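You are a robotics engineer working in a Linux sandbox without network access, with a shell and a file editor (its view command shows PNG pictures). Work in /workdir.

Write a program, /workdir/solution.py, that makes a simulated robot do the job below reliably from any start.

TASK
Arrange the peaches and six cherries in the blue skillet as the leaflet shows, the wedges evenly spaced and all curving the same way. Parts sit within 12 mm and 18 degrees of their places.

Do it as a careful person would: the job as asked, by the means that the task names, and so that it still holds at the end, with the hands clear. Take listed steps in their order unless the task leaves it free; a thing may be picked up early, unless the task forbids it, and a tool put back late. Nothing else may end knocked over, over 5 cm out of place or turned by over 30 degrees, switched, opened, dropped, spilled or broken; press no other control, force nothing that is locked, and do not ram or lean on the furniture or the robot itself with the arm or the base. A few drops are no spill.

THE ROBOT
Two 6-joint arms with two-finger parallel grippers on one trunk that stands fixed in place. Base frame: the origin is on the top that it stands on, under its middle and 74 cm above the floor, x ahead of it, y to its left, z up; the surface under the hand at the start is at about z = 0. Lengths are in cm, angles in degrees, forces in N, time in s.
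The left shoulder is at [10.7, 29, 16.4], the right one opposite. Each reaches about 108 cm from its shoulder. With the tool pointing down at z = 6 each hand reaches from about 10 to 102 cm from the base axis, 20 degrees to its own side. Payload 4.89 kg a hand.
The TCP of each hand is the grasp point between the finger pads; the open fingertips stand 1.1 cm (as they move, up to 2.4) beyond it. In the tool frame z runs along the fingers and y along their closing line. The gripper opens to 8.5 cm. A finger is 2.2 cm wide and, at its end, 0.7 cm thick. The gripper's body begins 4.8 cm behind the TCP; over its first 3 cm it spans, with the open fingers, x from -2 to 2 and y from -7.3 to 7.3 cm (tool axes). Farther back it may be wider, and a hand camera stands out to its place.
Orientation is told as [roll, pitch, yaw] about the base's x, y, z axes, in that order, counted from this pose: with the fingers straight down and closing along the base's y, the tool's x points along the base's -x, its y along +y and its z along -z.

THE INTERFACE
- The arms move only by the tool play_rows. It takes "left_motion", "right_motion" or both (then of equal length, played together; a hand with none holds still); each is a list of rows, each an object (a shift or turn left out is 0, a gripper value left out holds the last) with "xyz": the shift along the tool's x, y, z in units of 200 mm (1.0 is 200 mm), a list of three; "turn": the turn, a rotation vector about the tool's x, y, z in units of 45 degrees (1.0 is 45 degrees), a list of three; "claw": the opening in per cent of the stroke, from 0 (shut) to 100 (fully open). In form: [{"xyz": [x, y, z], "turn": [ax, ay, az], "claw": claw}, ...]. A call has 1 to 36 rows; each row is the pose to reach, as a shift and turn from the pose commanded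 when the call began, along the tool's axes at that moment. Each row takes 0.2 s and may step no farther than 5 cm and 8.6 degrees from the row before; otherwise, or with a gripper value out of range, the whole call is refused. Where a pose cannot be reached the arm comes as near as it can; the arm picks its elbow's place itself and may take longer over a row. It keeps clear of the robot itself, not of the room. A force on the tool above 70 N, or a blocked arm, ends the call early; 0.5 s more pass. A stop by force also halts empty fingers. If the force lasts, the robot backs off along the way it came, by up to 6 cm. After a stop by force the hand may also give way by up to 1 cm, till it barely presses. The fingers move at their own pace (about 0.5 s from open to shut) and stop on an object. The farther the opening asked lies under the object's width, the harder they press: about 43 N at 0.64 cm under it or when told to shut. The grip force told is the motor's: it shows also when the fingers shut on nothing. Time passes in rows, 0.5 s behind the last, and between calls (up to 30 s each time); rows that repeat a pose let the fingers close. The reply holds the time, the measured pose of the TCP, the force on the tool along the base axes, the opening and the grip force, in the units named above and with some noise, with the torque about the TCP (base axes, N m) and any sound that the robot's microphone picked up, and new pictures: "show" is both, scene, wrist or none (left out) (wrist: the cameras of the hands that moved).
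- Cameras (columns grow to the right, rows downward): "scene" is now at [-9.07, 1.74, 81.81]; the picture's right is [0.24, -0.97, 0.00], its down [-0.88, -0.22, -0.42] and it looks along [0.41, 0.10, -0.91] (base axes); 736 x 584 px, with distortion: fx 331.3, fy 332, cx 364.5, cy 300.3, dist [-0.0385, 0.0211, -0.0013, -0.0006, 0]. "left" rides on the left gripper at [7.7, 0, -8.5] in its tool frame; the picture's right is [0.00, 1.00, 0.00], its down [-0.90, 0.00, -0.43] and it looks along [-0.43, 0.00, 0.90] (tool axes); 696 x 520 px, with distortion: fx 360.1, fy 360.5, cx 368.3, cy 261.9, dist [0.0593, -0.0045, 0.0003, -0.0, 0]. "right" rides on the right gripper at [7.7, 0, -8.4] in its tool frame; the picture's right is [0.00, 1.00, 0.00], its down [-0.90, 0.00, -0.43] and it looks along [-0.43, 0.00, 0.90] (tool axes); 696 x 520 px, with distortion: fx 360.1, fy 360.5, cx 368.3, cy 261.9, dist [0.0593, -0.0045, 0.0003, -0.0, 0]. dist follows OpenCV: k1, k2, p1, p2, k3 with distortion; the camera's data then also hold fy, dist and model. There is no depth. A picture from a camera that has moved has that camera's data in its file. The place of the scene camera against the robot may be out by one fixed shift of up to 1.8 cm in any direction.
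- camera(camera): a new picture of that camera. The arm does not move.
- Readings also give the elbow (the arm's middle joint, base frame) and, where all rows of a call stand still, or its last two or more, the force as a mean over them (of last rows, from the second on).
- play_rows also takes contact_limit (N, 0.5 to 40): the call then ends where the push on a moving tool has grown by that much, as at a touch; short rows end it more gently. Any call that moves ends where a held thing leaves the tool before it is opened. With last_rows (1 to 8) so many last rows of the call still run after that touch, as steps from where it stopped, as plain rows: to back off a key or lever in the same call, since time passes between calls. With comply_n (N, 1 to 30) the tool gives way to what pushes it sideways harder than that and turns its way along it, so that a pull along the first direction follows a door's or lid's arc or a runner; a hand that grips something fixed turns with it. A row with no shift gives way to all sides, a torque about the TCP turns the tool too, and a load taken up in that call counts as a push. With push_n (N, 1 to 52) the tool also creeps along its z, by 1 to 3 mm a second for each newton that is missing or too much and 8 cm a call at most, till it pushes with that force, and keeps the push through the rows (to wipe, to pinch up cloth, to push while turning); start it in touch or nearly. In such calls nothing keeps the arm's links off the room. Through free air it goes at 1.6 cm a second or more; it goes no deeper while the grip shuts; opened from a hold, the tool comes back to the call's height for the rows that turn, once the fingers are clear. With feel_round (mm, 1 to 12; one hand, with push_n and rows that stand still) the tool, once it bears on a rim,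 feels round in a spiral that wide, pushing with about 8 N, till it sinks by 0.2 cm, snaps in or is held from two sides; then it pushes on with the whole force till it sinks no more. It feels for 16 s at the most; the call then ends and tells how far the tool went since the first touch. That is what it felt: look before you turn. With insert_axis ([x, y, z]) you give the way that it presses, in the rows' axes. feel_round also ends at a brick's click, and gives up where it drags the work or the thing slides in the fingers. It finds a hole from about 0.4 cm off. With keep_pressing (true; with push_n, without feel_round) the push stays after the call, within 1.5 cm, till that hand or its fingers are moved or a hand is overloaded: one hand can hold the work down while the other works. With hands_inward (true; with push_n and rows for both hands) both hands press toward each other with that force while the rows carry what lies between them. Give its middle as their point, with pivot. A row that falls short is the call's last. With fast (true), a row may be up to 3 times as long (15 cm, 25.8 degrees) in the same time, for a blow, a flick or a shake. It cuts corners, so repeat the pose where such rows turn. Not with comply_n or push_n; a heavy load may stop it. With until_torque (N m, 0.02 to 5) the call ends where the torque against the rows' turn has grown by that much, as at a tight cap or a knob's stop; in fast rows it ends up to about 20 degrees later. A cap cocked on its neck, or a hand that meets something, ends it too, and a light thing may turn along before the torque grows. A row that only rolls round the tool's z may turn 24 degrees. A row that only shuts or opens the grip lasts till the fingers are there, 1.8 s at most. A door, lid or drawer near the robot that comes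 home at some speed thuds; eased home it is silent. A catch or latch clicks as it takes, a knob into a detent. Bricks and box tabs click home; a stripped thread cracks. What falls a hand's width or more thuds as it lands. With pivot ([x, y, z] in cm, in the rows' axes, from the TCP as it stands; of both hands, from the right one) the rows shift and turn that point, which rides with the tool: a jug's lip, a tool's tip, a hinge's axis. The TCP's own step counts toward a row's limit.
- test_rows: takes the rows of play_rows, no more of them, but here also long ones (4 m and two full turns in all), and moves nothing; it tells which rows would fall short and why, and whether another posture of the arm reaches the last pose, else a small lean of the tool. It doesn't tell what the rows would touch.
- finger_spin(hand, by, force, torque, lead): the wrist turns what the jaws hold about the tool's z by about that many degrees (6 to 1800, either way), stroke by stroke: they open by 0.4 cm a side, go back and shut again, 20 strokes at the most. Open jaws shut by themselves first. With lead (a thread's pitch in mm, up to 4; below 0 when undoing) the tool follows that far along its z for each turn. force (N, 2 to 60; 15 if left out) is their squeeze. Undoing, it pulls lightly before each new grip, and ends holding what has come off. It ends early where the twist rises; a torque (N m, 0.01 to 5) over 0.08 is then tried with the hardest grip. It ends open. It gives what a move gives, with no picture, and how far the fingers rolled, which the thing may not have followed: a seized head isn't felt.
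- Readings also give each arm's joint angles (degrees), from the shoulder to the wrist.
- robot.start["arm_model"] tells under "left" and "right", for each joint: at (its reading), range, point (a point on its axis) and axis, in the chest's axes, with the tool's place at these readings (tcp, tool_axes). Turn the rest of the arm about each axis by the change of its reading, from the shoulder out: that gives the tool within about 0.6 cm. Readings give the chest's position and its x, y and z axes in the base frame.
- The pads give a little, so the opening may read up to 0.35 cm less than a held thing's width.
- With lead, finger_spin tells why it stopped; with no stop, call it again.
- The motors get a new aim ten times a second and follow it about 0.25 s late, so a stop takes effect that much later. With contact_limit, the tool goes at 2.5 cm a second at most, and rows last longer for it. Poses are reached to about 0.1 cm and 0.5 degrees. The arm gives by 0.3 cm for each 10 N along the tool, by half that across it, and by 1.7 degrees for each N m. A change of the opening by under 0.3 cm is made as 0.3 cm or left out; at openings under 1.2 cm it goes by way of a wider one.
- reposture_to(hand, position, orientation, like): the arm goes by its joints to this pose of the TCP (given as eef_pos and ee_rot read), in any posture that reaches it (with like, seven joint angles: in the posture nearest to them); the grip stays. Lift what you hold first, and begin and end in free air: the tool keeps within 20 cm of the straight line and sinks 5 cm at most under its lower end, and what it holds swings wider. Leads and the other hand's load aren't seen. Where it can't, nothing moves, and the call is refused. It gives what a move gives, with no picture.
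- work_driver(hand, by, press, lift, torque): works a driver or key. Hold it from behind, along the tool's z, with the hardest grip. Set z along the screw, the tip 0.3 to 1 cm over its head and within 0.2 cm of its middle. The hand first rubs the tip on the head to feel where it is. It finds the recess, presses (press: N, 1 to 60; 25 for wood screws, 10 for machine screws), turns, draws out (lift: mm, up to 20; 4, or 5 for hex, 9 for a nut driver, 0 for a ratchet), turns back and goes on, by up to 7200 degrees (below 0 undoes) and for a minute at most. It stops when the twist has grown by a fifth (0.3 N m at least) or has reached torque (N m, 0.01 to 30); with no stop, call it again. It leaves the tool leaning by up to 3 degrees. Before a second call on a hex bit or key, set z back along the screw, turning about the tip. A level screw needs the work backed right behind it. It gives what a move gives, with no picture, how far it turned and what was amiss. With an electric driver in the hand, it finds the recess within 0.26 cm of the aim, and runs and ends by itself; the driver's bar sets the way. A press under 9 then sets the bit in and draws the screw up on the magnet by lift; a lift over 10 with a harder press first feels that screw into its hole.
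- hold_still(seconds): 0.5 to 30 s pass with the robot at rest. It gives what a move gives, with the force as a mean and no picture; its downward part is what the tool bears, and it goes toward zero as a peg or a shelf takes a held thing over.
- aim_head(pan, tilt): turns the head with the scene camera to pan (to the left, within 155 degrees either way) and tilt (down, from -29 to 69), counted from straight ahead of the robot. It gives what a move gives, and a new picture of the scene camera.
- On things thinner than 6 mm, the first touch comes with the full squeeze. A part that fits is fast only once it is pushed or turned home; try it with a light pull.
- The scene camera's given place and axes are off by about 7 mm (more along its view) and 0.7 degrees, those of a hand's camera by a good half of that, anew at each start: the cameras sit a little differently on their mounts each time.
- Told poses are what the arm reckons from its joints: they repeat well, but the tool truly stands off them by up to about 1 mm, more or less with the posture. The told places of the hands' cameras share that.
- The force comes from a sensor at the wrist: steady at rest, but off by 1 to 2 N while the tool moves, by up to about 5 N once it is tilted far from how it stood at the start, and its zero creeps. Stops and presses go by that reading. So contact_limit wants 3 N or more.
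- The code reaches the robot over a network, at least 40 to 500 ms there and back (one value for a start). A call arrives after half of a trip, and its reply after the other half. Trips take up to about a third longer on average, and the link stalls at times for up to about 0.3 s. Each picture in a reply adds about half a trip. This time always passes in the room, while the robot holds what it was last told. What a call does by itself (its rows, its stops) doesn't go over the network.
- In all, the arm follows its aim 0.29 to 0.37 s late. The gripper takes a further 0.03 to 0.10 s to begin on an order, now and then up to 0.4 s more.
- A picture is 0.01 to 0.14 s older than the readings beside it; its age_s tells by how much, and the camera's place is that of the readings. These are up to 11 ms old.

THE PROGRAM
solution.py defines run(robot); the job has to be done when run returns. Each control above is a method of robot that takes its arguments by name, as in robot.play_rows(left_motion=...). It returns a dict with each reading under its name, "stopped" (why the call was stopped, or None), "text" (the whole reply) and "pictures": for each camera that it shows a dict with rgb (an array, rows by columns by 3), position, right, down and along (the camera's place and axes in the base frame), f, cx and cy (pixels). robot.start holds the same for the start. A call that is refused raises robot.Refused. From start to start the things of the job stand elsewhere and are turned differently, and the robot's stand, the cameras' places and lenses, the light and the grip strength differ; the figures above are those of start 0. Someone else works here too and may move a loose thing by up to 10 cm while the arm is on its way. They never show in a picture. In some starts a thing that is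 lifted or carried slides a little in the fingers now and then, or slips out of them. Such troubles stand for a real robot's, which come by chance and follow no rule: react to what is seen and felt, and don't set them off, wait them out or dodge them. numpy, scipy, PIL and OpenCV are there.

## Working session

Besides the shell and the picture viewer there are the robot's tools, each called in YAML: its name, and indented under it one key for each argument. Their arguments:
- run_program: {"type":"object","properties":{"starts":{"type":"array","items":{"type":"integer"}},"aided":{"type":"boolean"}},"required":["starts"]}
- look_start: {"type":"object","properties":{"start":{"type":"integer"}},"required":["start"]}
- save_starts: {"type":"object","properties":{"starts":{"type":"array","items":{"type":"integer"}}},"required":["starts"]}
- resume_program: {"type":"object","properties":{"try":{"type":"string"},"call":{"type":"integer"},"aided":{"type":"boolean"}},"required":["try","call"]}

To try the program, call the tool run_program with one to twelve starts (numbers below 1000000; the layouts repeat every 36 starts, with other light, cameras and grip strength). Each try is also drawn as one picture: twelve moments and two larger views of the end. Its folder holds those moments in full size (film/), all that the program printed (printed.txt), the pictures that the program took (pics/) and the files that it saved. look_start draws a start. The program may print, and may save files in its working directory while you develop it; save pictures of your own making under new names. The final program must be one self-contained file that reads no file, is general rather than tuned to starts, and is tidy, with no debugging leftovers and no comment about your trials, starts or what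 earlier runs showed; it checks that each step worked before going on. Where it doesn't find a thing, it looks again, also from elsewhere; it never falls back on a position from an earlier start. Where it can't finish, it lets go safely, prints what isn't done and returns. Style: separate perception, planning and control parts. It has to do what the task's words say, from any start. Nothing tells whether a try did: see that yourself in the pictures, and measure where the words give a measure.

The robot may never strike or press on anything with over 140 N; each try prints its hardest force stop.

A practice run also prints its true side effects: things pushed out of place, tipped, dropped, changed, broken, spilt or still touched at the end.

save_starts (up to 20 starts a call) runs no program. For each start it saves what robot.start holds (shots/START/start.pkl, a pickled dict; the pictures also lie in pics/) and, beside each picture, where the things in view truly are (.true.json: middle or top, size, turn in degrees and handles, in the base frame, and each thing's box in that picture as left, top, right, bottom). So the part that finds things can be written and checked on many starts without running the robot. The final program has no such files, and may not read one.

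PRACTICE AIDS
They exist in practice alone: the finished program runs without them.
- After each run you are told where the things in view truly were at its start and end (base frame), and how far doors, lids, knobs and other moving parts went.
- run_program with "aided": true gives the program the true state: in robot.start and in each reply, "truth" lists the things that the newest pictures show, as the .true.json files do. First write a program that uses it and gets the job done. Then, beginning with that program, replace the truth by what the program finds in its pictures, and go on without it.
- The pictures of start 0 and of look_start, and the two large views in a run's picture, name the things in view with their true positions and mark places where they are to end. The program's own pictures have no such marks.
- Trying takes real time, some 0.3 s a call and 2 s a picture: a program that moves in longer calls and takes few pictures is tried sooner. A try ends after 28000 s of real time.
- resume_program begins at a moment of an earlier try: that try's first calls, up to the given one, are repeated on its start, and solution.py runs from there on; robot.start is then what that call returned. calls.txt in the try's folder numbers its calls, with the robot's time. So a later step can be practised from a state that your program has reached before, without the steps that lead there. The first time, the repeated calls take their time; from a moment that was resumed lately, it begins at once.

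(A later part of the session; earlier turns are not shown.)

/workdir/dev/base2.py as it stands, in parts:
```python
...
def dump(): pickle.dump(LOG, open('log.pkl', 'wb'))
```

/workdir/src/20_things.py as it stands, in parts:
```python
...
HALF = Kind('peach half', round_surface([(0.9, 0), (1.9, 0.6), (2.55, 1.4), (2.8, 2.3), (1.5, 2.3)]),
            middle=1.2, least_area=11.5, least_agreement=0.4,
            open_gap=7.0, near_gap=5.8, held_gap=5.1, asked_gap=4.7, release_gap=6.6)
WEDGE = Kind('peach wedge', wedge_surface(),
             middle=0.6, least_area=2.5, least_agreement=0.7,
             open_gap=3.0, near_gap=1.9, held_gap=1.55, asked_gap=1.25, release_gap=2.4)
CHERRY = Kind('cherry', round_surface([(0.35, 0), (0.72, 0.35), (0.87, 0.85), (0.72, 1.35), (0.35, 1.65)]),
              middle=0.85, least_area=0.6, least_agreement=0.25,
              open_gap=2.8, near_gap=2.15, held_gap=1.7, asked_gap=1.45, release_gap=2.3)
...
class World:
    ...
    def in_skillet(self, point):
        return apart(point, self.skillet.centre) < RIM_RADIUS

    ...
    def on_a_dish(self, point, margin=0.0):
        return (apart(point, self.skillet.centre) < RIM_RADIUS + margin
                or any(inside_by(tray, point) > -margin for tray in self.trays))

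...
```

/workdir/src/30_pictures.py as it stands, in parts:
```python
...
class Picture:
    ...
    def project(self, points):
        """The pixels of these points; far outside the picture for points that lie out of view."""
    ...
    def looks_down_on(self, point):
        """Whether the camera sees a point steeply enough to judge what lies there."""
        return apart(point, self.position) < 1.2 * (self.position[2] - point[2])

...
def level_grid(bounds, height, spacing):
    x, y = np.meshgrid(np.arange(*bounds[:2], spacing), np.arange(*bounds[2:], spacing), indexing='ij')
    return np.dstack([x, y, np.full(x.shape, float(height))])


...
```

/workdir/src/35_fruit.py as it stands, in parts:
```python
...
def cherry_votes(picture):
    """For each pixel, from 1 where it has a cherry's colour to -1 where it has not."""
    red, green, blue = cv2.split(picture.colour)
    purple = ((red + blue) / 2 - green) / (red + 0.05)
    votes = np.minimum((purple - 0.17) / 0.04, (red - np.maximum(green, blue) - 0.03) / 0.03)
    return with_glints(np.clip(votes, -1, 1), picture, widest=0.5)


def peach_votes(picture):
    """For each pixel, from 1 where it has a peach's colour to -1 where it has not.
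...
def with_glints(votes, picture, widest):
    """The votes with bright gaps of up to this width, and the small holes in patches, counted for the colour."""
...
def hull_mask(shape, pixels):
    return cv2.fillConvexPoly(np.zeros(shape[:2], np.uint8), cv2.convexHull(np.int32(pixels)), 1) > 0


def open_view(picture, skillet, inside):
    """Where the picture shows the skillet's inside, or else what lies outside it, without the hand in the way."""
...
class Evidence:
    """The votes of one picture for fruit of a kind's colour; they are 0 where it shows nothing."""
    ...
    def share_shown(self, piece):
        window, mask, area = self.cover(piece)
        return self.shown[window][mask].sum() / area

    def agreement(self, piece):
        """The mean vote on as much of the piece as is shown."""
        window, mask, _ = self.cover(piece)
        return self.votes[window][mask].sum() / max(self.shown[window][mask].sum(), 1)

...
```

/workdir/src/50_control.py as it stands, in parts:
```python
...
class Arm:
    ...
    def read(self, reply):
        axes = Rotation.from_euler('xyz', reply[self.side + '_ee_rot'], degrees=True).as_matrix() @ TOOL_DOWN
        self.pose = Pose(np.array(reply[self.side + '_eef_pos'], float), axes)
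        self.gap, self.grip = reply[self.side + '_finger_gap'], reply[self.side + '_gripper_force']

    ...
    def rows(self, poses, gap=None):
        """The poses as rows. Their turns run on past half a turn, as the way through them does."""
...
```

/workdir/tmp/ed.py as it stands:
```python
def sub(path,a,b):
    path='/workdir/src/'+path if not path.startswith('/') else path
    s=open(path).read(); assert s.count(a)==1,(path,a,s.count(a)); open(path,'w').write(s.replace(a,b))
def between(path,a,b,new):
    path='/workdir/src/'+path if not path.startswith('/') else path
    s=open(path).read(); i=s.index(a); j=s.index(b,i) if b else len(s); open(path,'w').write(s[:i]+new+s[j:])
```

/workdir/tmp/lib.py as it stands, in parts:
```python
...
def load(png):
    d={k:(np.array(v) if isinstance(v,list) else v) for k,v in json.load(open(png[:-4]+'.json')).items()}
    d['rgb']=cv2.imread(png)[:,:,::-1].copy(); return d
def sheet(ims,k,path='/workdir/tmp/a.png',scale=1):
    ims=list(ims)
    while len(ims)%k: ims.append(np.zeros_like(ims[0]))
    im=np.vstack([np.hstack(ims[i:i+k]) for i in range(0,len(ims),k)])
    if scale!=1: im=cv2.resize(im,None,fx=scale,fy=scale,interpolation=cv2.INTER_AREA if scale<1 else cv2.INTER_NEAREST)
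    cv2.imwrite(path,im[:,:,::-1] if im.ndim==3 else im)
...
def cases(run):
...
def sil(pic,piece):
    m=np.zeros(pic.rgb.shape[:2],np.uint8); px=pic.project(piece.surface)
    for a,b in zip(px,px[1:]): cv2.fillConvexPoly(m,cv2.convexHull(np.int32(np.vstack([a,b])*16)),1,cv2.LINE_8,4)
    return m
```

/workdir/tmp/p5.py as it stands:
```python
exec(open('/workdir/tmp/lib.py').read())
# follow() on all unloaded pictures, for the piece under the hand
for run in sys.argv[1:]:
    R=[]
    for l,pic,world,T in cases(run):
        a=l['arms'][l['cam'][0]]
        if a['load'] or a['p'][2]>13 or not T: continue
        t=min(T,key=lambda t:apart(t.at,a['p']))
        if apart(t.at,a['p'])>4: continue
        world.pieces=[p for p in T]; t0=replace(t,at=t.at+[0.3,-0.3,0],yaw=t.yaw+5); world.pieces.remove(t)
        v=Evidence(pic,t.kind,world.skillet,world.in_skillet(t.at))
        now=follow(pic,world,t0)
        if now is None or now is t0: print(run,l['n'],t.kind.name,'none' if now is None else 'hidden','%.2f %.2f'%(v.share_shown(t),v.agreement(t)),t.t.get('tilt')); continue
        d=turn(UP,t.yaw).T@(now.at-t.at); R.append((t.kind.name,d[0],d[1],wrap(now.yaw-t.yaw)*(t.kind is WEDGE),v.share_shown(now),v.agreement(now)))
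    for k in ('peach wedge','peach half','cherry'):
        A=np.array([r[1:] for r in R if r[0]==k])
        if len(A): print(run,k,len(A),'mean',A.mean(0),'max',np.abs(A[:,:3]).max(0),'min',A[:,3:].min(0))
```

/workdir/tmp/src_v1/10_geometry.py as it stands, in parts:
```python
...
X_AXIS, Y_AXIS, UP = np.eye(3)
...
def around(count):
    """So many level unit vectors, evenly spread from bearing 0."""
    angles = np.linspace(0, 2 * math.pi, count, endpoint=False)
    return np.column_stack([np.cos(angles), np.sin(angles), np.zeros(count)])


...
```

```bash
cd /workdir && grep -n -B8 -A32 -m1 "TROUBLE the peach wedge slipped" runs/033_start1/trace.txt | cut -c1-150 | grep -v "seen.*tilt 25"; grep -n -B12 -m1 "TROUBLE there is no room" runs/033_start1/trace.txt | cut -c1-150;  grep -n -B12 -A30 -m1 "TROUBLE the peach wedge does not" runs/033_start1/trace.txt | cut -c1-150
```

```text
153- 119  137.2       . l 1 [38.74 32.06  3.59] gap 2.96 grip 0.0 F [-2.1  0.3 -0.8]  
154- 120  138.8       . l 1 [38.74 32.06  3.59] gap 2.29 grip 0.0 F [-2.2  0.3 -0.9]  
155- 121  139.9       . l 2 [38.77 32.06  3.44] gap 1.88 grip 0.1 F [-2.5  0.3 -0.5]  
156- 122  141.0       . l 1 [38.78 32.05  3.46] gap 1.57 grip 8.7 F [-2.5 -0.3  0.7]  
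157- 123  142.8       . l 5 [38.75 32.06 11.05] gap 1.57 grip 8.6 F [-2.2  0.3 -1. ]  
158- 123  142.8      -> True
159- 123  142.8     deliver left Hold(spin=180, tilt=26, toward=90, cost=0.3) 1 5
160- 126  144.6      . l 32 [37.41 29.46 10.99] gap 1.28 grip 0.1 F [-2.3  0.6 -0.7] stopped in row 5 (left hand): the held thing left the tool; the c
161: 126  144.6      TROUBLE the peach wedge slipped out of the jaws
162- 126  144.6     TROUBLE the peach wedge slipped out of the jaws
163- 126  144.6    recover
164- 127  145.8     . l 1 [37.4  29.47 10.98] gap 2.49 grip 0.0 F [-2.1  0.5 -0.5]  
165- 128  146.7     . l 1 [37.4  29.47 10.98] gap 2.49 grip 0.0 F [-2.3  0.5 -0.6]  
166- 128  146.7     look_over left
167- 128  146.7      measure_skillet left
168- 128  146.7       two_views left [34.9   7.07  0.  ] 48.02
169- 128  146.7        view left [31.19 10.41  0.  ] 26 48.02
170- 131  151.4         . l 17 [31.21 10.43 25.96] gap 8.53 grip 0.1 F [ 0.   0.3 -0.8]  
171- 132  151.4        view left [38.62  3.72  0.  ] 26 48.02
172- 135  153.4         . l 5 [38.66  3.76 25.96] gap 8.53 grip 0.0 F [-0.3  0.2 -0.1]  
173- 136  153.4        -> ( )
174- 136  153.4       note_pieces ( )
175- 136  153.4         seen  half[34.98  7.1   0.9 ]/0 err 0.02 0 tilt 0 z 2.1
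178- 136  153.4         count {'peach half': 1, 'peach wedge': 9, 'cherry': 6}
179- 136  153.4      measure_tray left 0
180- 136  153.4       two_views left [34.87 41.94  0.  ] -3.24
181- 136  153.4        view left [34.59 36.94  0.  ] 26 -3.24
182- 139  157.4         . l 11 [34.52 36.92 25.99] gap 8.53 grip 0.1 F [-0.7 -0.1  0. ]  
183- 140  157.4        view left [35.16 46.93  0.  ] 26 -3.24
184- 143  159.4         . l 5 [35.19 47.   26.  ] gap 8.53 grip 0.1 F [-0.1 -0.3 -0.4]  
185- 144  159.4        -> ( )
186- 144  159.4       note_pieces ( )
369- 284  344.7       . l 1 [29.76 37.83  3.62] gap 2.99 grip 0.1 F [-2.1  0.3 -0.3]  
370- 285  346.3       . l 1 [29.75 37.91  3.54] gap 2.29 grip 0.1 F [-2.2  0.5 -0.4]  
371- 286  347.4       . l 2 [29.75 37.9   3.42] gap 1.88 grip 0.0 F [-2.   0.3 -0.4]  
372- 287  348.6       . l 1 [29.75 37.9   3.43] gap 1.57 grip 8.5 F [-2.3  0.1  0.1]  
373- 288  350.1       . l 5 [29.68 37.82  7.3 ] gap 1.57 grip 8.5 F [-2.2  0.  -0.9]  
374- 288  350.1      -> True
375- 288  350.1     deliver left Hold(spin=0, tilt=26, toward=90, cost=0.0) 1 3
376- 289  350.1      ? left hand would fall short: row 1, 2, 3, 4, 5 (row 1: the arm would meet the robot's body; short by 22.7 cm and 0.0 degrees; an
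377- 290  350.1      ? left hand would fall short: row 1, 2, 3, 4, 5 (row 1: the arm would meet the robot's body; short by 22.7 cm and 0.0 degrees; an
378- 291  350.1      ? left hand would fall short: row 1, 2, 3, 4, 5 (row 1: the arm would meet the robot's body; short by 22.7 cm and 0.0 degrees; an
379- 292  350.1      ? left hand would fall short: row 1, 2, 3, 4, 5 (row 1: the arm would meet the robot's body; short by 22.7 cm and 0.0 degrees; an
380- 293  350.1      ? left hand would fall short: row 1, 2, 3, 4, 5 (row 1: the arm would meet the robot's body; short by 22.7 cm and 0.0 degrees; an
381: 293  350.1      TROUBLE there is no room for the peach wedge
467- 351  416.7       . l 5 [30.31 43.47 11.02] gap 1.57 grip 9.4 F [-2.4  0.  -1. ]  
468- 351  416.7      -> True
469- 351  416.7     deliver left Hold(spin=0, tilt=26, toward=90, cost=0.0) 1 6
470- 354  423.0      . l 27 [27.02  6.47 11.1 ] gap 1.57 grip 10.2 F [2.6 0.9 0.8]  
471- 355  423.0      put [wedge[27.18  7.79  0.9 ]/174 s0 t26 c0.6]
472- 355  423.0       descend P[27.03  6.45  3.9 ]
473- 356  427.0        . l 8 [27.02  6.46  3.94] gap 1.57 grip 9.9 F [2.1 0.8 0.8]  
474- 356  427.0        -> 0.00
475- 357  428.1       . l 1 [27.02  6.46  3.94] gap 2.35 grip 0.0 F [2.3 0.7 1. ]  
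476- 358  429.8       . l 5 [27.02  6.44 11.1 ] gap 2.35 grip 0.1 F [2.3 0.3 0.2]  
477- 358  429.8       -> True
478- 358  429.8      look_again left wedge[27.18  7.79  0.9 ]/174
479: 359  429.8       TROUBLE the peach wedge does not lie as it should
480- 359  429.8      TROUBLE the peach wedge does not lie as it should
481- 359  429.8     TROUBLE the peach wedge does not lie as it should
482- 359  429.8    recover
483- 360  431.1     . l 1 [27.02  6.43 11.07] gap 3.57 grip 0.1 F [2.1 0.5 0.2]  
484- 361  432.1     . l 1 [27.02  6.43 11.07] gap 3.57 grip 0.0 F [2.4 0.1 0.4]  
485- 361  432.1     look_over left
486- 361  432.1      measure_skillet left
487- 361  432.1       two_views left [34.93  6.97  0.  ] 47.97
488- 361  432.1        view left [31.22 10.32  0.  ] 26 47.97
489- 364  440.0         . l 32 [31.26 10.29 26.01] gap 8.53 grip 0.0 F [-0.2  0.4 -0.5]  
490- 365  440.0        view left [38.65  3.62  0.  ] 26 47.97
491- 368  442.0         . l 5 [38.65  3.63 25.98] gap 8.53 grip 0.1 F [ 0.1  0.  -0.1]  
492- 369  442.0        -> ( )
493- 369  442.0       note_pieces ( )
494- 369  442.0         seen  half[35.    7.11  0.9 ]/0 err 0.01 0 tilt 0 z 2.1
495- 369  442.0         seen wedge[42.66  6.08  0.9 ]/-5 err 0.10 1 tilt 25 z 1.5
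496- 369  442.0         seen wedge[42.05 10.85  0.9 ]/31 err 0.16 1 tilt 25 z 1.5
497- 369  442.0         seen wedge[36.58 -0.72  0.9 ]/-77 err 0.08 -0 tilt 25 z 1.5
498- 369  442.0         seen wedge[27.09  8.    0.9 ]/175 err 0.01 0 tilt 25 z 1.5
499- 369  442.0         seen wedge[31.83 -0.2   0.9 ]/-113 err 0.13 1 tilt 25 z 1.5
500- 369  442.0         seen wedge[38.37 14.15  0.9 ]/67 err 0.17 1 tilt 25 z 1.5
501- 369  442.0         seen wedge[29.28 12.31  0.9 ]/139 err 0.02 1 tilt 25 z 1.5
502- 369  442.0         seen wedge[40.71  1.64  0.9 ]/-41 err 0.21 1 tilt 25 z 1.5
503- 369  442.0         seen wedge[28.02  3.21  0.9 ]/-149 err 0.12 1 tilt 25 z 1.5
504- 369  442.0         seen wedge[29.53 31.4   0.5 ]/-2 err 0.20 0 tilt 25 z 1.1
505- 369  442.0         count {'peach half': 1, 'peach wedge': 10, 'cherry': 6}
506- 369  442.0      measure_tray left 0
507- 369  442.0       two_views left [34.71 41.92  0.  ] -3.01
508- 369  442.0        view left [34.45 36.92  0.  ] 26 -3.01
509- 372  446.4         . l 11 [34.44 36.91 25.99] gap 8.53 grip 0.1 F [-0.2 -0.3 -0.1]  
```

```bash
cd /workdir && grep -v " \. [lr] " runs/033_start2/trace.txt | grep -v "right hand" | sed -n '/ fill 1/,$p' | grep -E "\?|fetch|deliver|turn_a|push|TROUBLE|-> wedge" | cut -c1-165 | awk 'NR<=90'; python3 - <<'E'
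exec(open('/workdir/tmp/p1.py').read().split('def prep')[0])
C=list(cases('033_start5')); ims=[]
for l,pic,world,T in C:
    if l['n'] in (63,58,88):
        h=[t for t in T if t.kind is HALF][0]
        v=Evidence(pic,HALF,world.skillet,False); print(l['n'],v.share_shown(h),v.agreement(h),pic.white)
        ims+=[pic.rgb,np.uint8(np.dstack([v.votes]*3)*127+128)]
sheet(ims,4,scale=0.7)
E
```

```text
  88  111.0     fetch left wedge[31.42 20.23  0.5 ]/-5 [wedge[31.42 20.23  0.5 ]/-5 s0 t26 c0.0]
  91  115.3       -> wedge[31.37 19.89  0.5 ]/-4
  98  128.7     deliver left Hold(spin=0, tilt=26, toward=90, cost=0.0) 1 0
 106  139.7       -> wedge[40.69 -8.33  0.9 ]/-42
 110  139.7     fetch left wedge[32.34 25.29  0.5 ]/-13 [wedge[32.34 25.29  0.5 ]/-13 s0 t26 c0.0]
 113  144.9       -> wedge[32.34 25.29  0.5 ]/-13
 120  157.7     deliver left Hold(spin=0, tilt=26, toward=90, cost=0.0) 1 9
 128  169.3       -> wedge[ 36.44 -10.65   0.9 ]/-78
 130  169.3     fetch left wedge[33.33 30.74  0.5 ]/-13 [wedge[33.33 30.74  0.5 ]/-13 s0 t26 c0.0]
 133  174.3       -> wedge[33.26 30.7   0.5 ]/-11
 140  187.3     deliver left Hold(spin=0, tilt=26, toward=90, cost=0.0) 1 1
 148  198.4       -> wedge[42.6  -4.01  0.9 ]/-6
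 152  198.4     fetch left wedge[35.17 41.59  0.5 ]/-16 [wedge[35.17 41.59  0.5 ]/-16 s0 t26 c2.2]
 155  204.1       -> wedge[35.16 41.53  0.5 ]/-15
 162  217.7     deliver left Hold(spin=0, tilt=26, toward=90, cost=0.0) 1 8
 170  230.0       -> wedge[31.63 -9.94  0.9 ]/-114
 172  230.0     fetch left wedge[34.15 36.23  0.5 ]/-4 [wedge[34.15 36.23  0.5 ]/-4 s0 t26 c0.0]
 175  235.7       -> wedge[34.21 36.17  0.5 ]/-4
 182  249.1     deliver left Hold(spin=0, tilt=26, toward=90, cost=0.0) 1 2
 190  260.2       -> wedge[41.97  0.8   0.9 ]/30
 191  260.2     ? left hand would fall short: row 6 (row 6: the arm would meet the robot's body; short by 10.1 cm and 0.0 degrees; another posture o
 192  260.2     ? left hand would fall short: row 6 (row 6: the arm would meet the robot's body; short by 10.1 cm and 0.0 degrees; another posture o
 192  260.2     turn_a_wedge left <4>
 197  265.8       -> wedge[24.13 32.37  0.5 ]/-15
 199  265.8      push <5>
 204  276.9       -> wedge[23.1  32.03  0.5 ]/-36
 205  276.9     ? left hand would fall short: row 5 (row 5: the arm would meet the robot's body; short by 16.3 cm and 0.0 degrees; another posture o
 206  276.9     ? left hand would fall short: row 5 (row 5: the arm would meet the robot's body; short by 16.3 cm and 0.0 degrees; another posture o
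 207  276.9     ? left hand would fall short: row 5 (row 5: the arm would meet the robot's body; short by 17.4 cm and 0.0 degrees; no clear posture 
 208  276.9     ? left hand would fall short: row 4 (row 4: the arm would meet the robot's body; short by 17.4 cm and 0.0 degrees; no clear posture 
 208  276.9     turn_a_wedge left <4>
 213  281.2       -> wedge[23.1  32.03  0.5 ]/-34
 215  281.2      push <5>
 220  291.6       -> wedge[22.58 31.9   0.5 ]/-45
 221  291.6     ? left hand would fall short: row 4 (row 4: the arm would meet the robot's body; short by 16.3 cm and 0.0 degrees; another posture o
 222  291.6     ? left hand would fall short: row 5 (row 5: the arm would meet the robot's body; short by 16.3 cm and 0.0 degrees; another posture o
 223  291.6     ? left hand would fall short: row 5 (row 5: the arm would meet the robot's body; short by 17.1 cm and 0.0 degrees; another posture o
 224  291.6     ? left hand would fall short: row 4 (row 4: the arm would meet the robot's body; short by 17.1 cm and 0.0 degrees; another posture o
 224  291.6     turn_a_wedge left <4>
 229  296.1       -> wedge[25.09 37.87  0.5 ]/-6
 231  296.1      push <5>
 236  307.0       -> wedge[24.09 37.27  0.5 ]/-24
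 237  307.0     ? left hand would fall short: row 5 (row 5: the arm would meet the robot's body; short by 16.3 cm and 0.0 degrees; another posture o
 238  307.0     ? left hand would fall short: row 5 (row 5: the arm would meet the robot's body; short by 16.3 cm and 0.0 degrees; another posture o
 239  307.0     ? left hand would fall short: row 6 (row 6: the arm would meet the robot's body; short by 17.1 cm and 0.0 degrees; another posture o
 240  307.0     ? left hand would fall short: row 4 (row 4: the arm would meet the robot's body; short by 17.1 cm and 0.0 degrees; another posture o
 241  307.0     ? left hand would fall short: row 5 (row 5: the arm would meet the robot's body; short by 18.9 cm and 0.0 degrees; no clear posture 
 242  307.0     ? left hand would fall short: row 4 (row 4: the arm would meet the robot's body; short by 18.9 cm and 0.0 degrees; no clear posture 
 242  307.0     turn_a_wedge left <4>
 247  312.0       -> wedge[24.09 37.27  0.5 ]/-24
 249  312.0      push <5>
 254  322.4       -> wedge[23.65 37.01  0.5 ]/-37
 255  322.4     ? left hand would fall short: row 4 (row 4: the arm would meet the robot's body; short by 16.4 cm and 0.0 degrees; another posture o
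 256  322.4     ? left hand would fall short: row 5 (row 5: the arm would meet the robot's body; short by 16.4 cm and 0.0 degrees; another posture o
 257  322.4     ? left hand would fall short: row 5 (row 5: the arm would meet the robot's body; short by 17.1 cm and 0.0 degrees; another posture o
 258  322.4     ? left hand would fall short: row 4 (row 4: the arm would meet the robot's body; short by 17.1 cm and 0.0 degrees; another posture o
 259  322.4     ? left hand would fall short: row 5 (row 5: the arm would meet the robot's body; short by 17.8 cm and 0.0 degrees; no clear posture 
 260  322.4     ? left hand would fall short: row 4 (row 4: the arm would meet the robot's body; short by 17.8 cm and 0.0 degrees; no clear posture 
 260  322.4     turn_a_wedge left <4>
 265  327.4       -> wedge[22.33 21.53  0.5 ]/-9
 267  327.4      push <5>
 272  338.5       -> wedge[21.21 21.08  0.5 ]/-30
 273  338.5     ? left hand would fall short: row 5 (row 5: the arm would meet the robot's body; short by 16.3 cm and 0.0 degrees; another posture o
 274  338.5     ? left hand would fall short: row 5 (row 5: the arm would meet the robot's body; short by 16.3 cm and 0.0 degrees; another posture o
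 275  338.5     ? left hand would fall short: row 6 (row 6: the arm would meet the robot's body; short by 17.1 cm and 0.0 degrees; another posture o
 276  338.5     ? left hand would fall short: row 4 (row 4: the arm would meet the robot's body; short by 17.1 cm and 0.0 degrees; another posture o
 277  338.5     ? left hand would fall short: row 5 (row 5: the arm would meet the robot's body; short by 17.8 cm and 0.0 degrees; no clear posture 
 278  338.5     ? left hand would fall short: row 4 (row 4: the arm would meet the robot's body; short by 17.8 cm and 0.0 degrees; no clear posture 
 278  338.5     turn_a_wedge left <4>
 283  343.4       -> wedge[21.21 21.08  0.5 ]/-30
 285  343.4      push <5>
 290  354.0       -> wedge[20.75 20.87  0.5 ]/-42
 294  354.0     fetch left wedge[20.75 20.87  0.5 ]/-42 [wedge[20.75 20.87  0.5 ]/-42 s0 t26 c0.0]
 297  360.3       -> wedge[20.63 20.81  0.5 ]/-39
 304  373.9     deliver left Hold(spin=0, tilt=26, toward=90, cost=0.0) 1 7
 312  386.2       -> wedge[27.97 -6.65  0.9 ]/-150
 313  386.2     ? left hand would fall short: row 7 (row 7: the arm would meet the robot's body; short by 14.5 cm and 0.0 degrees; another posture o
 314  386.2     ? left hand would fall short: row 11 (row 11: the arm would meet the robot's body; short by 14.5 cm and 0.0 degrees; another posture
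 315  386.2     ? left hand would fall short: row 6 (row 6: the arm would meet the robot's body; short by 16.1 cm and 0.0 degrees; another posture o
 316  386.2     ? left hand would fall short: row 10 (row 10: the arm would meet the robot's body; short by 16.1 cm and 0.0 degrees; another posture
 317  386.2     ? left hand would fall short: row 6 (row 6: the arm would meet the robot's body; short by 17.0 cm and 0.0 degrees; no clear posture 
 318  386.2     ? left hand would fall short: row 10 (row 10: the arm would meet the robot's body; short by 17.0 cm and 0.0 degrees; no clear postur
 318  386.2     turn_a_wedge left (wedge[25.93 43.23  0.5 ]/-7 wedge[22.58 31.9   0.5 ]/-45 wedge[23.65 37.01  0.5 ]/-37)
 323  395.8     turn_a_wedge right (wedge[25.93 43.23  0.5 ]/-7 wedge[22.58 31.9   0.5 ]/-45 wedge[23.65 37.01  0.5 ]/-37)
 376  395.8     TROUBLE no peach wedge can be taken
58 1.0 0.8242830923093971 [178.44 156.02 121.13]
63 1.0 0.20667769052449939 [178.44 156.02 121.13]
```

View /workdir/tmp/a.png

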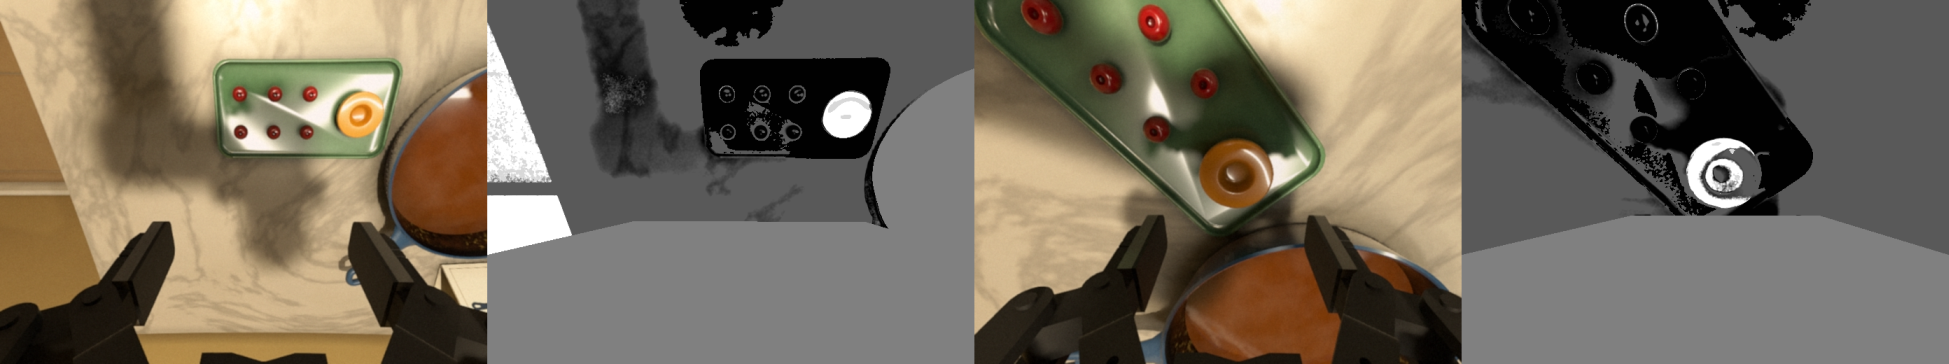

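```bash
cd /workdir && cat > tmp/c4.py <<'E'
exec(open('/workdir/tmp/lib.py').read())
import multiprocessing as mp
def one(run):
    rs=np.random.RandomState(0); out={k:[] for k in ('half','wedge','caramel','wall','outside','cherry')}
    for l,pic,world,T in cases(run):
        if l['arms'][l['cam'][0]]['load']: continue
        col=np.dstack([pic.colour,pic.rgb[...,0]]); ins=open_view(pic,world.skillet,True); outs=open_view(pic,world.skillet,False)
        anyf=np.zeros(ins.shape,np.uint8)
        for p in T+world.pieces:
            if (p.at-pic.position)@pic.axes[:,2]>3: anyf|=sil(pic,p)
        anyf=cv2.dilate(anyf,np.ones((21,21)))>0
        def take(k,m,n):
            c=col[m]
            if len(c): out[k].append(c[rs.choice(len(c),min(n,len(c)),replace=False)])
        for t in T:
            if t.kind is WEDGE and abs(t.t['tilt']-25)>4: continue
            m=(cv2.erode(sil(pic,t),np.ones((7,7)))>0)&(ins if world.in_skillet(t.at) else outs)
            take({HALF:'half',WEDGE:'wedge',CHERRY:'cherry'}[t.kind],m,300 if t.kind is HALF else 60)
        car=hull_mask(ins.shape,pic.project(world.skillet.centre+around(60)*11.8+UP*0.9))
        take('caramel',car&ins&~anyf,600); take('wall',~car&ins&~anyf,300)
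        g=level_grid((14,50,-45,55),0,1.0).reshape(-1,3); g=g[[world.on_a_dish(p,5) and pic.looks_down_on(p) for p in g]]
        if len(g)>3: take('outside',hull_mask(ins.shape,pic.project(g))&outs&~anyf,500)
    return {k:np.vstack(v) for k,v in out.items() if v}
if __name__=='__main__':
    runs=sys.argv[1:]
    with mp.Pool(2) as P: R=P.map(one,runs)
    try: D=pickle.load(open('tmp/S2.pkl','rb'))
    except: D={}
    D.update(zip(runs,R)); pickle.dump(D,open('tmp/S2.pkl','wb'))
E
OMP_NUM_THREADS=1 python3 tmp/c4.py 032_start13 032_start15 032_start26 033_start1 033_start2 033_start5 && python3 - <<'E'
import pickle,numpy as np,cv2
D=pickle.load(open('/workdir/tmp/S2.pkl','rb')); rows=[]
for keys in (('half','caramel','wedge'),('half','outside','wall')):
  ims=[]
  for run,d in D.items():
    im=np.zeros((400,320,3),np.float32)
    for k,ch in zip(keys,(2,0,1)):
        if k not in d: continue
        r,g,b=d[k][:,:3].T**2; hue=(g-b)/np.maximum(r-b,1e-3); sat=(r-b)/(r+0.01)
        H=np.histogram2d(1-sat,hue,bins=(400//4,320//4),range=((0,1),(0,0.8)))[0]
        im[...,ch]=cv2.resize(np.log1p(H/H.sum()*30000)/5,None,fx=4,fy=4,interpolation=cv2.INTER_NEAREST)
    im[:,::40]+=0.2; im[::40]+=0.2; im[:,0]=1
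    ims.append(im)
  rows.append(np.hstack(ims))
cv2.imwrite('/workdir/tmp/a.png',np.uint8(np.clip(np.vstack(rows),0,1)*255))
E
```

```text
(no output)
```

View /workdir/tmp/a.png

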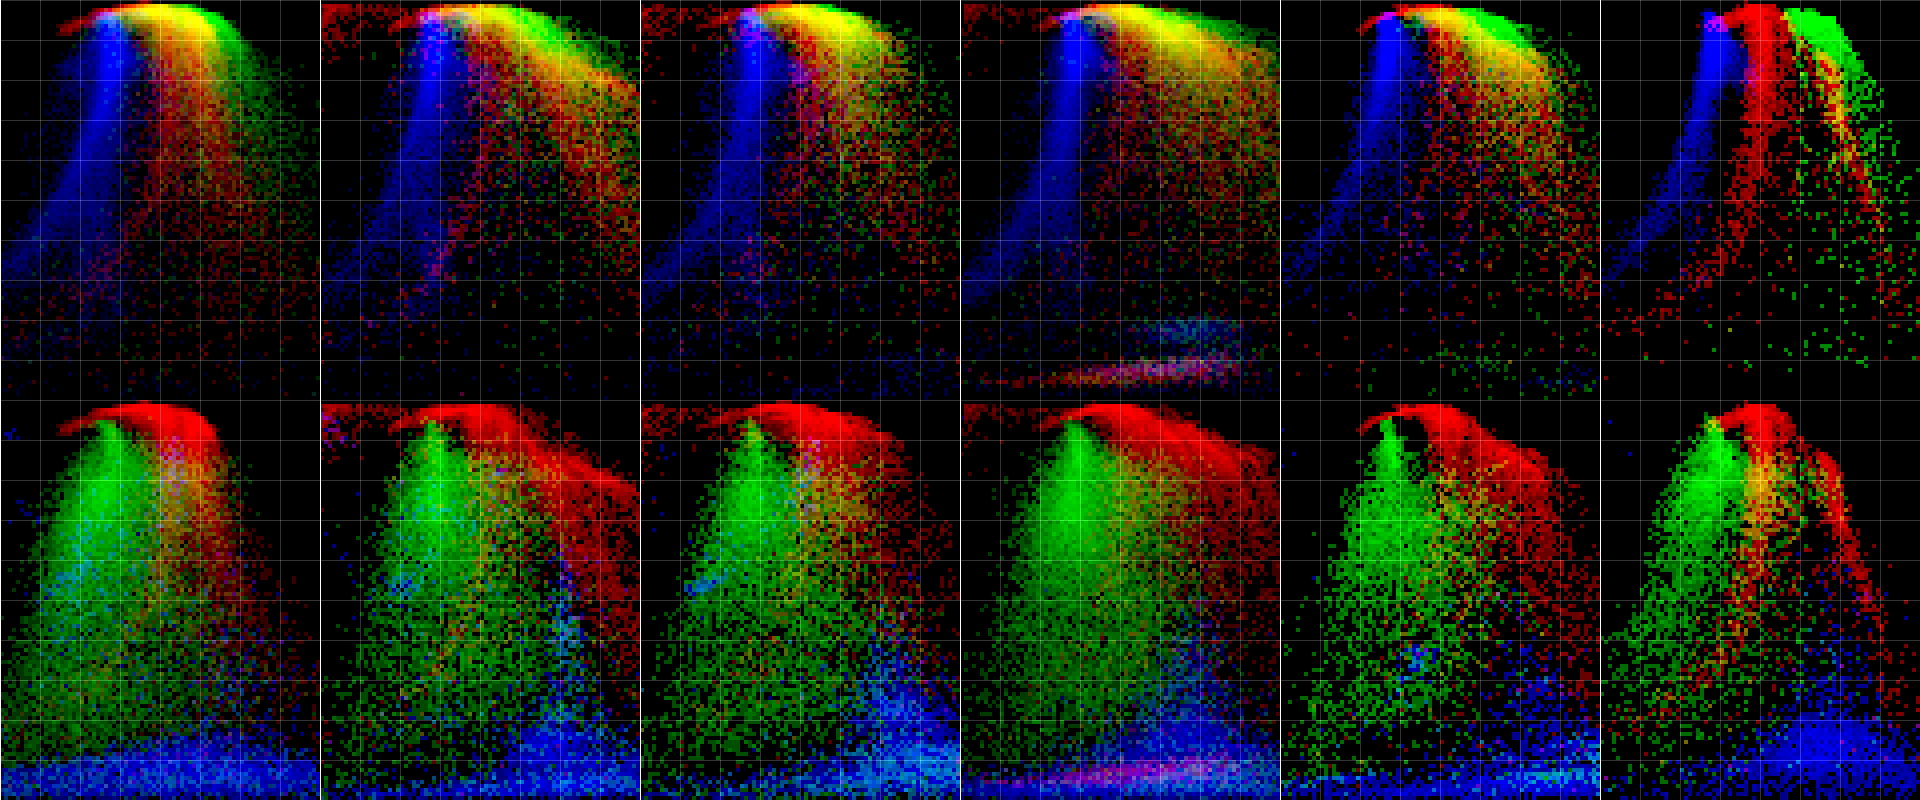

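```bash
cd /workdir && python3 - <<'E'
import pickle,numpy as np
np.set_printoptions(precision=3,suppress=True,linewidth=200)
D=pickle.load(open('/workdir/tmp/S2.pkl','rb'))
def parts(c,h=0.35,s=0.72):
    red,green,blue,raw=c.T
    not_green=np.where(raw>245,1,(red-green)/0.04)
    yellow=np.minimum.reduce([(green-(red+blue)/2-0.011)/0.015,(red-blue-0.14)/0.05,not_green])
    rich=np.minimum(green**2-blue**2-0.27,red**2-green**2-0.35)/0.05
    hue=(green**2-blue**2)/np.maximum(red**2-blue**2,1e-3)
    hu=np.minimum.reduce([(hue-h)/0.025,(red-blue-0.2)/0.05,(s*red-blue)/0.04,not_green])
    return yellow,rich,hu
for name,f in (('old',lambda c:np.maximum(*parts(c)[:2])),('y+hue.35',lambda c:np.maximum(parts(c)[0],parts(c)[2])),('y+hue.34,.8',lambda c:np.maximum(parts(c)[0],parts(c,.34,.8)[2])),('y+hue.36,.8',lambda c:np.maximum(parts(c)[0],parts(c,.36,.8)[2])),('all',lambda c:np.maximum.reduce(parts(c)))):
    print(name)
    for k in ('half','wedge','caramel','wall','outside','cherry'):
        print('  %8s'%k,np.array([np.mean(np.clip(f(d[k]),-1,1)/2+.5) if k in d else -1 for d in D.values()]))
E
```

```text
old
      half [0.87  0.786 0.841 0.842 0.836 0.656]
     wedge [0.965 0.967 0.934 0.971 0.933 0.773]
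   caramel [0.004 0.013 0.008 0.009 0.004 0.001]
      wall [0.046 0.059 0.048 0.064 0.034 0.057]
   outside [0.002 0.003 0.003 0.    0.    0.001]
    cherry [0.    0.    0.    0.    0.    0.001]
y+hue.35
      half [0.878 0.81  0.849 0.848 0.846 0.827]
     wedge [0.97  0.97  0.935 0.972 0.934 0.772]
   caramel [0.009 0.027 0.023 0.02  0.01  0.01 ]
      wall [0.054 0.067 0.054 0.074 0.037 0.069]
   outside [0.002 0.003 0.004 0.    0.    0.001]
    cherry [0.    0.    0.    0.    0.    0.002]
y+hue.34,.8
      half [0.885 0.816 0.853 0.852 0.852 0.844]
     wedge [0.97  0.971 0.936 0.973 0.934 0.773]
   caramel [0.012 0.034 0.028 0.027 0.014 0.015]
      wall [0.056 0.071 0.056 0.079 0.038 0.078]
   outside [0.003 0.003 0.004 0.    0.    0.001]
    cherry [0.    0.    0.    0.    0.    0.002]
y+hue.36,.8
      half [0.879 0.811 0.849 0.849 0.848 0.823]
     wedge [0.97  0.97  0.936 0.972 0.934 0.773]
   caramel [0.007 0.022 0.019 0.015 0.008 0.006]
      wall [0.051 0.065 0.052 0.071 0.036 0.064]
   outside [0.002 0.003 0.004 0.    0.    0.001]
    cherry [0.    0.    0.    0.    0.    0.002]
all
      half [0.882 0.811 0.851 0.85  0.848 0.829]
     wedge [0.97  0.97  0.936 0.972 0.934 0.773]
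   caramel [0.009 0.027 0.023 0.02  0.01  0.01 ]
      wall [0.054 0.067 0.054 0.074 0.037 0.069]
   outside [0.002 0.003 0.004 0.    0.    0.001]
    cherry [0.    0.    0.    0.    0.    0.002]
```

```bash
cd /workdir && python3 - <<'E'
exec(open('/workdir/tmp/ed.py').read())
between('35_fruit.py','    Peach is yellower than','def with_glints','''    Peach is yellower than the caramel. A sheen adds white light, which leaves the hue of the
    squared colours as it is; where the sheen washes the colour out, a pixel says little.
    """
    red, green, blue = cv2.split(picture.colour)
    hue = (green ** 2 - blue ** 2) / np.maximum(red ** 2 - blue ** 2, 1e-3)
    plain = np.minimum((green - (red + blue) / 2 - 0.011) / 0.015, (red - blue - 0.14) / 0.05)
    shiny = np.minimum.reduce([(hue - 0.36) / 0.025, (red - blue - 0.2) / 0.05, (0.8 * red - blue) / 0.04])
    not_green = np.where(picture.rgb[..., 0] > 245, 1, (red - green) / 0.04)
    pale = np.clip((green - 0.35) / 0.25, 0, 1) * (red > green - 0.1)
    votes = np.clip(np.minimum(np.maximum(plain, shiny), not_green), 0.7 * pale - 1, 1)
    return with_glints(votes, picture, widest=1.3)


''')
E
cat > tmp/p2.py <<'E'
exec(open('/workdir/tmp/lib.py').read())
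ims=[]
for arg in sys.argv[1:]:
    run,ns=arg.split(':'); C=list(cases(run))
    for n in map(int,ns.split(',')):
        i=min(range(len(C)),key=lambda i:abs(C[i][0]['n']-n)); l,pic,world,T=C[i]
        F=C[min(i+1,len(C)-1)][2].pieces; im=pic.rgb.copy()
        for p in F:
            if pic.looks_down_on(p.at): cv2.drawContours(im,cv2.findContours(sil(pic,p),cv2.RETR_EXTERNAL,cv2.CHAIN_APPROX_NONE)[0],-1,(0,255,255) if p.lies_flat else (255,0,255),1)
        sh=open_view(pic,world.skillet,True)|open_view(pic,world.skillet,False)
        v=np.dstack([cherry_votes(pic),peach_votes(pic),np.where(sh,-1,0)])*127+128
        cv2.putText(im,str(l['n']),(5,25),0,0.8,(255,255,0),2)
        ims+=[im[:380],np.uint8(v)[:380]]
sheet(ims,4,scale=0.7)
E
python3 tmp/p2.py 033_start5:63,27,46 033_start1:359 032_start15:296,262; OMP_NUM_THREADS=1 python3 tmp/p5.py 033_start1 033_start5 032_start15
```

```text
033_start1 359 peach wedge none 1.00 0.68 25
033_start1 508 peach half hidden 0.49 0.93 0
033_start1 peach wedge 23 mean [ 0.   -0.03  0.35  1.    0.93] max [0.12 0.11 2.75] min [1.   0.81]
033_start1 peach half 2 mean [ 0.1  -0.11  0.    1.    0.88] max [0.17 0.13 0.  ] min [1.   0.87]
033_start1 cherry 10 mean [-0.02  0.03  0.    0.92  0.86] max [0.1  0.11 0.  ] min [0.73 0.7 ]
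033_start5 peach half 4 mean [ 0.37 -0.12  0.    1.    0.85] max [0.4  0.14 0.  ] min [1.   0.82]
032_start15 510 cherry hidden 0.00 0.00 0
032_start15 peach wedge 20 mean [ 0.05 -0.05 -0.06  1.    0.9 ] max [0.24 0.11 1.75] min [1.   0.76]
032_start15 peach half 3 mean [-0.05 -0.05  0.    0.99  0.81] max [0.1  0.07 0.  ] min [0.97 0.71]
032_start15 cherry 8 mean [0.06 0.03 0.   1.   0.8 ] max [0.18 0.14 0.  ] min [1.   0.71]
```

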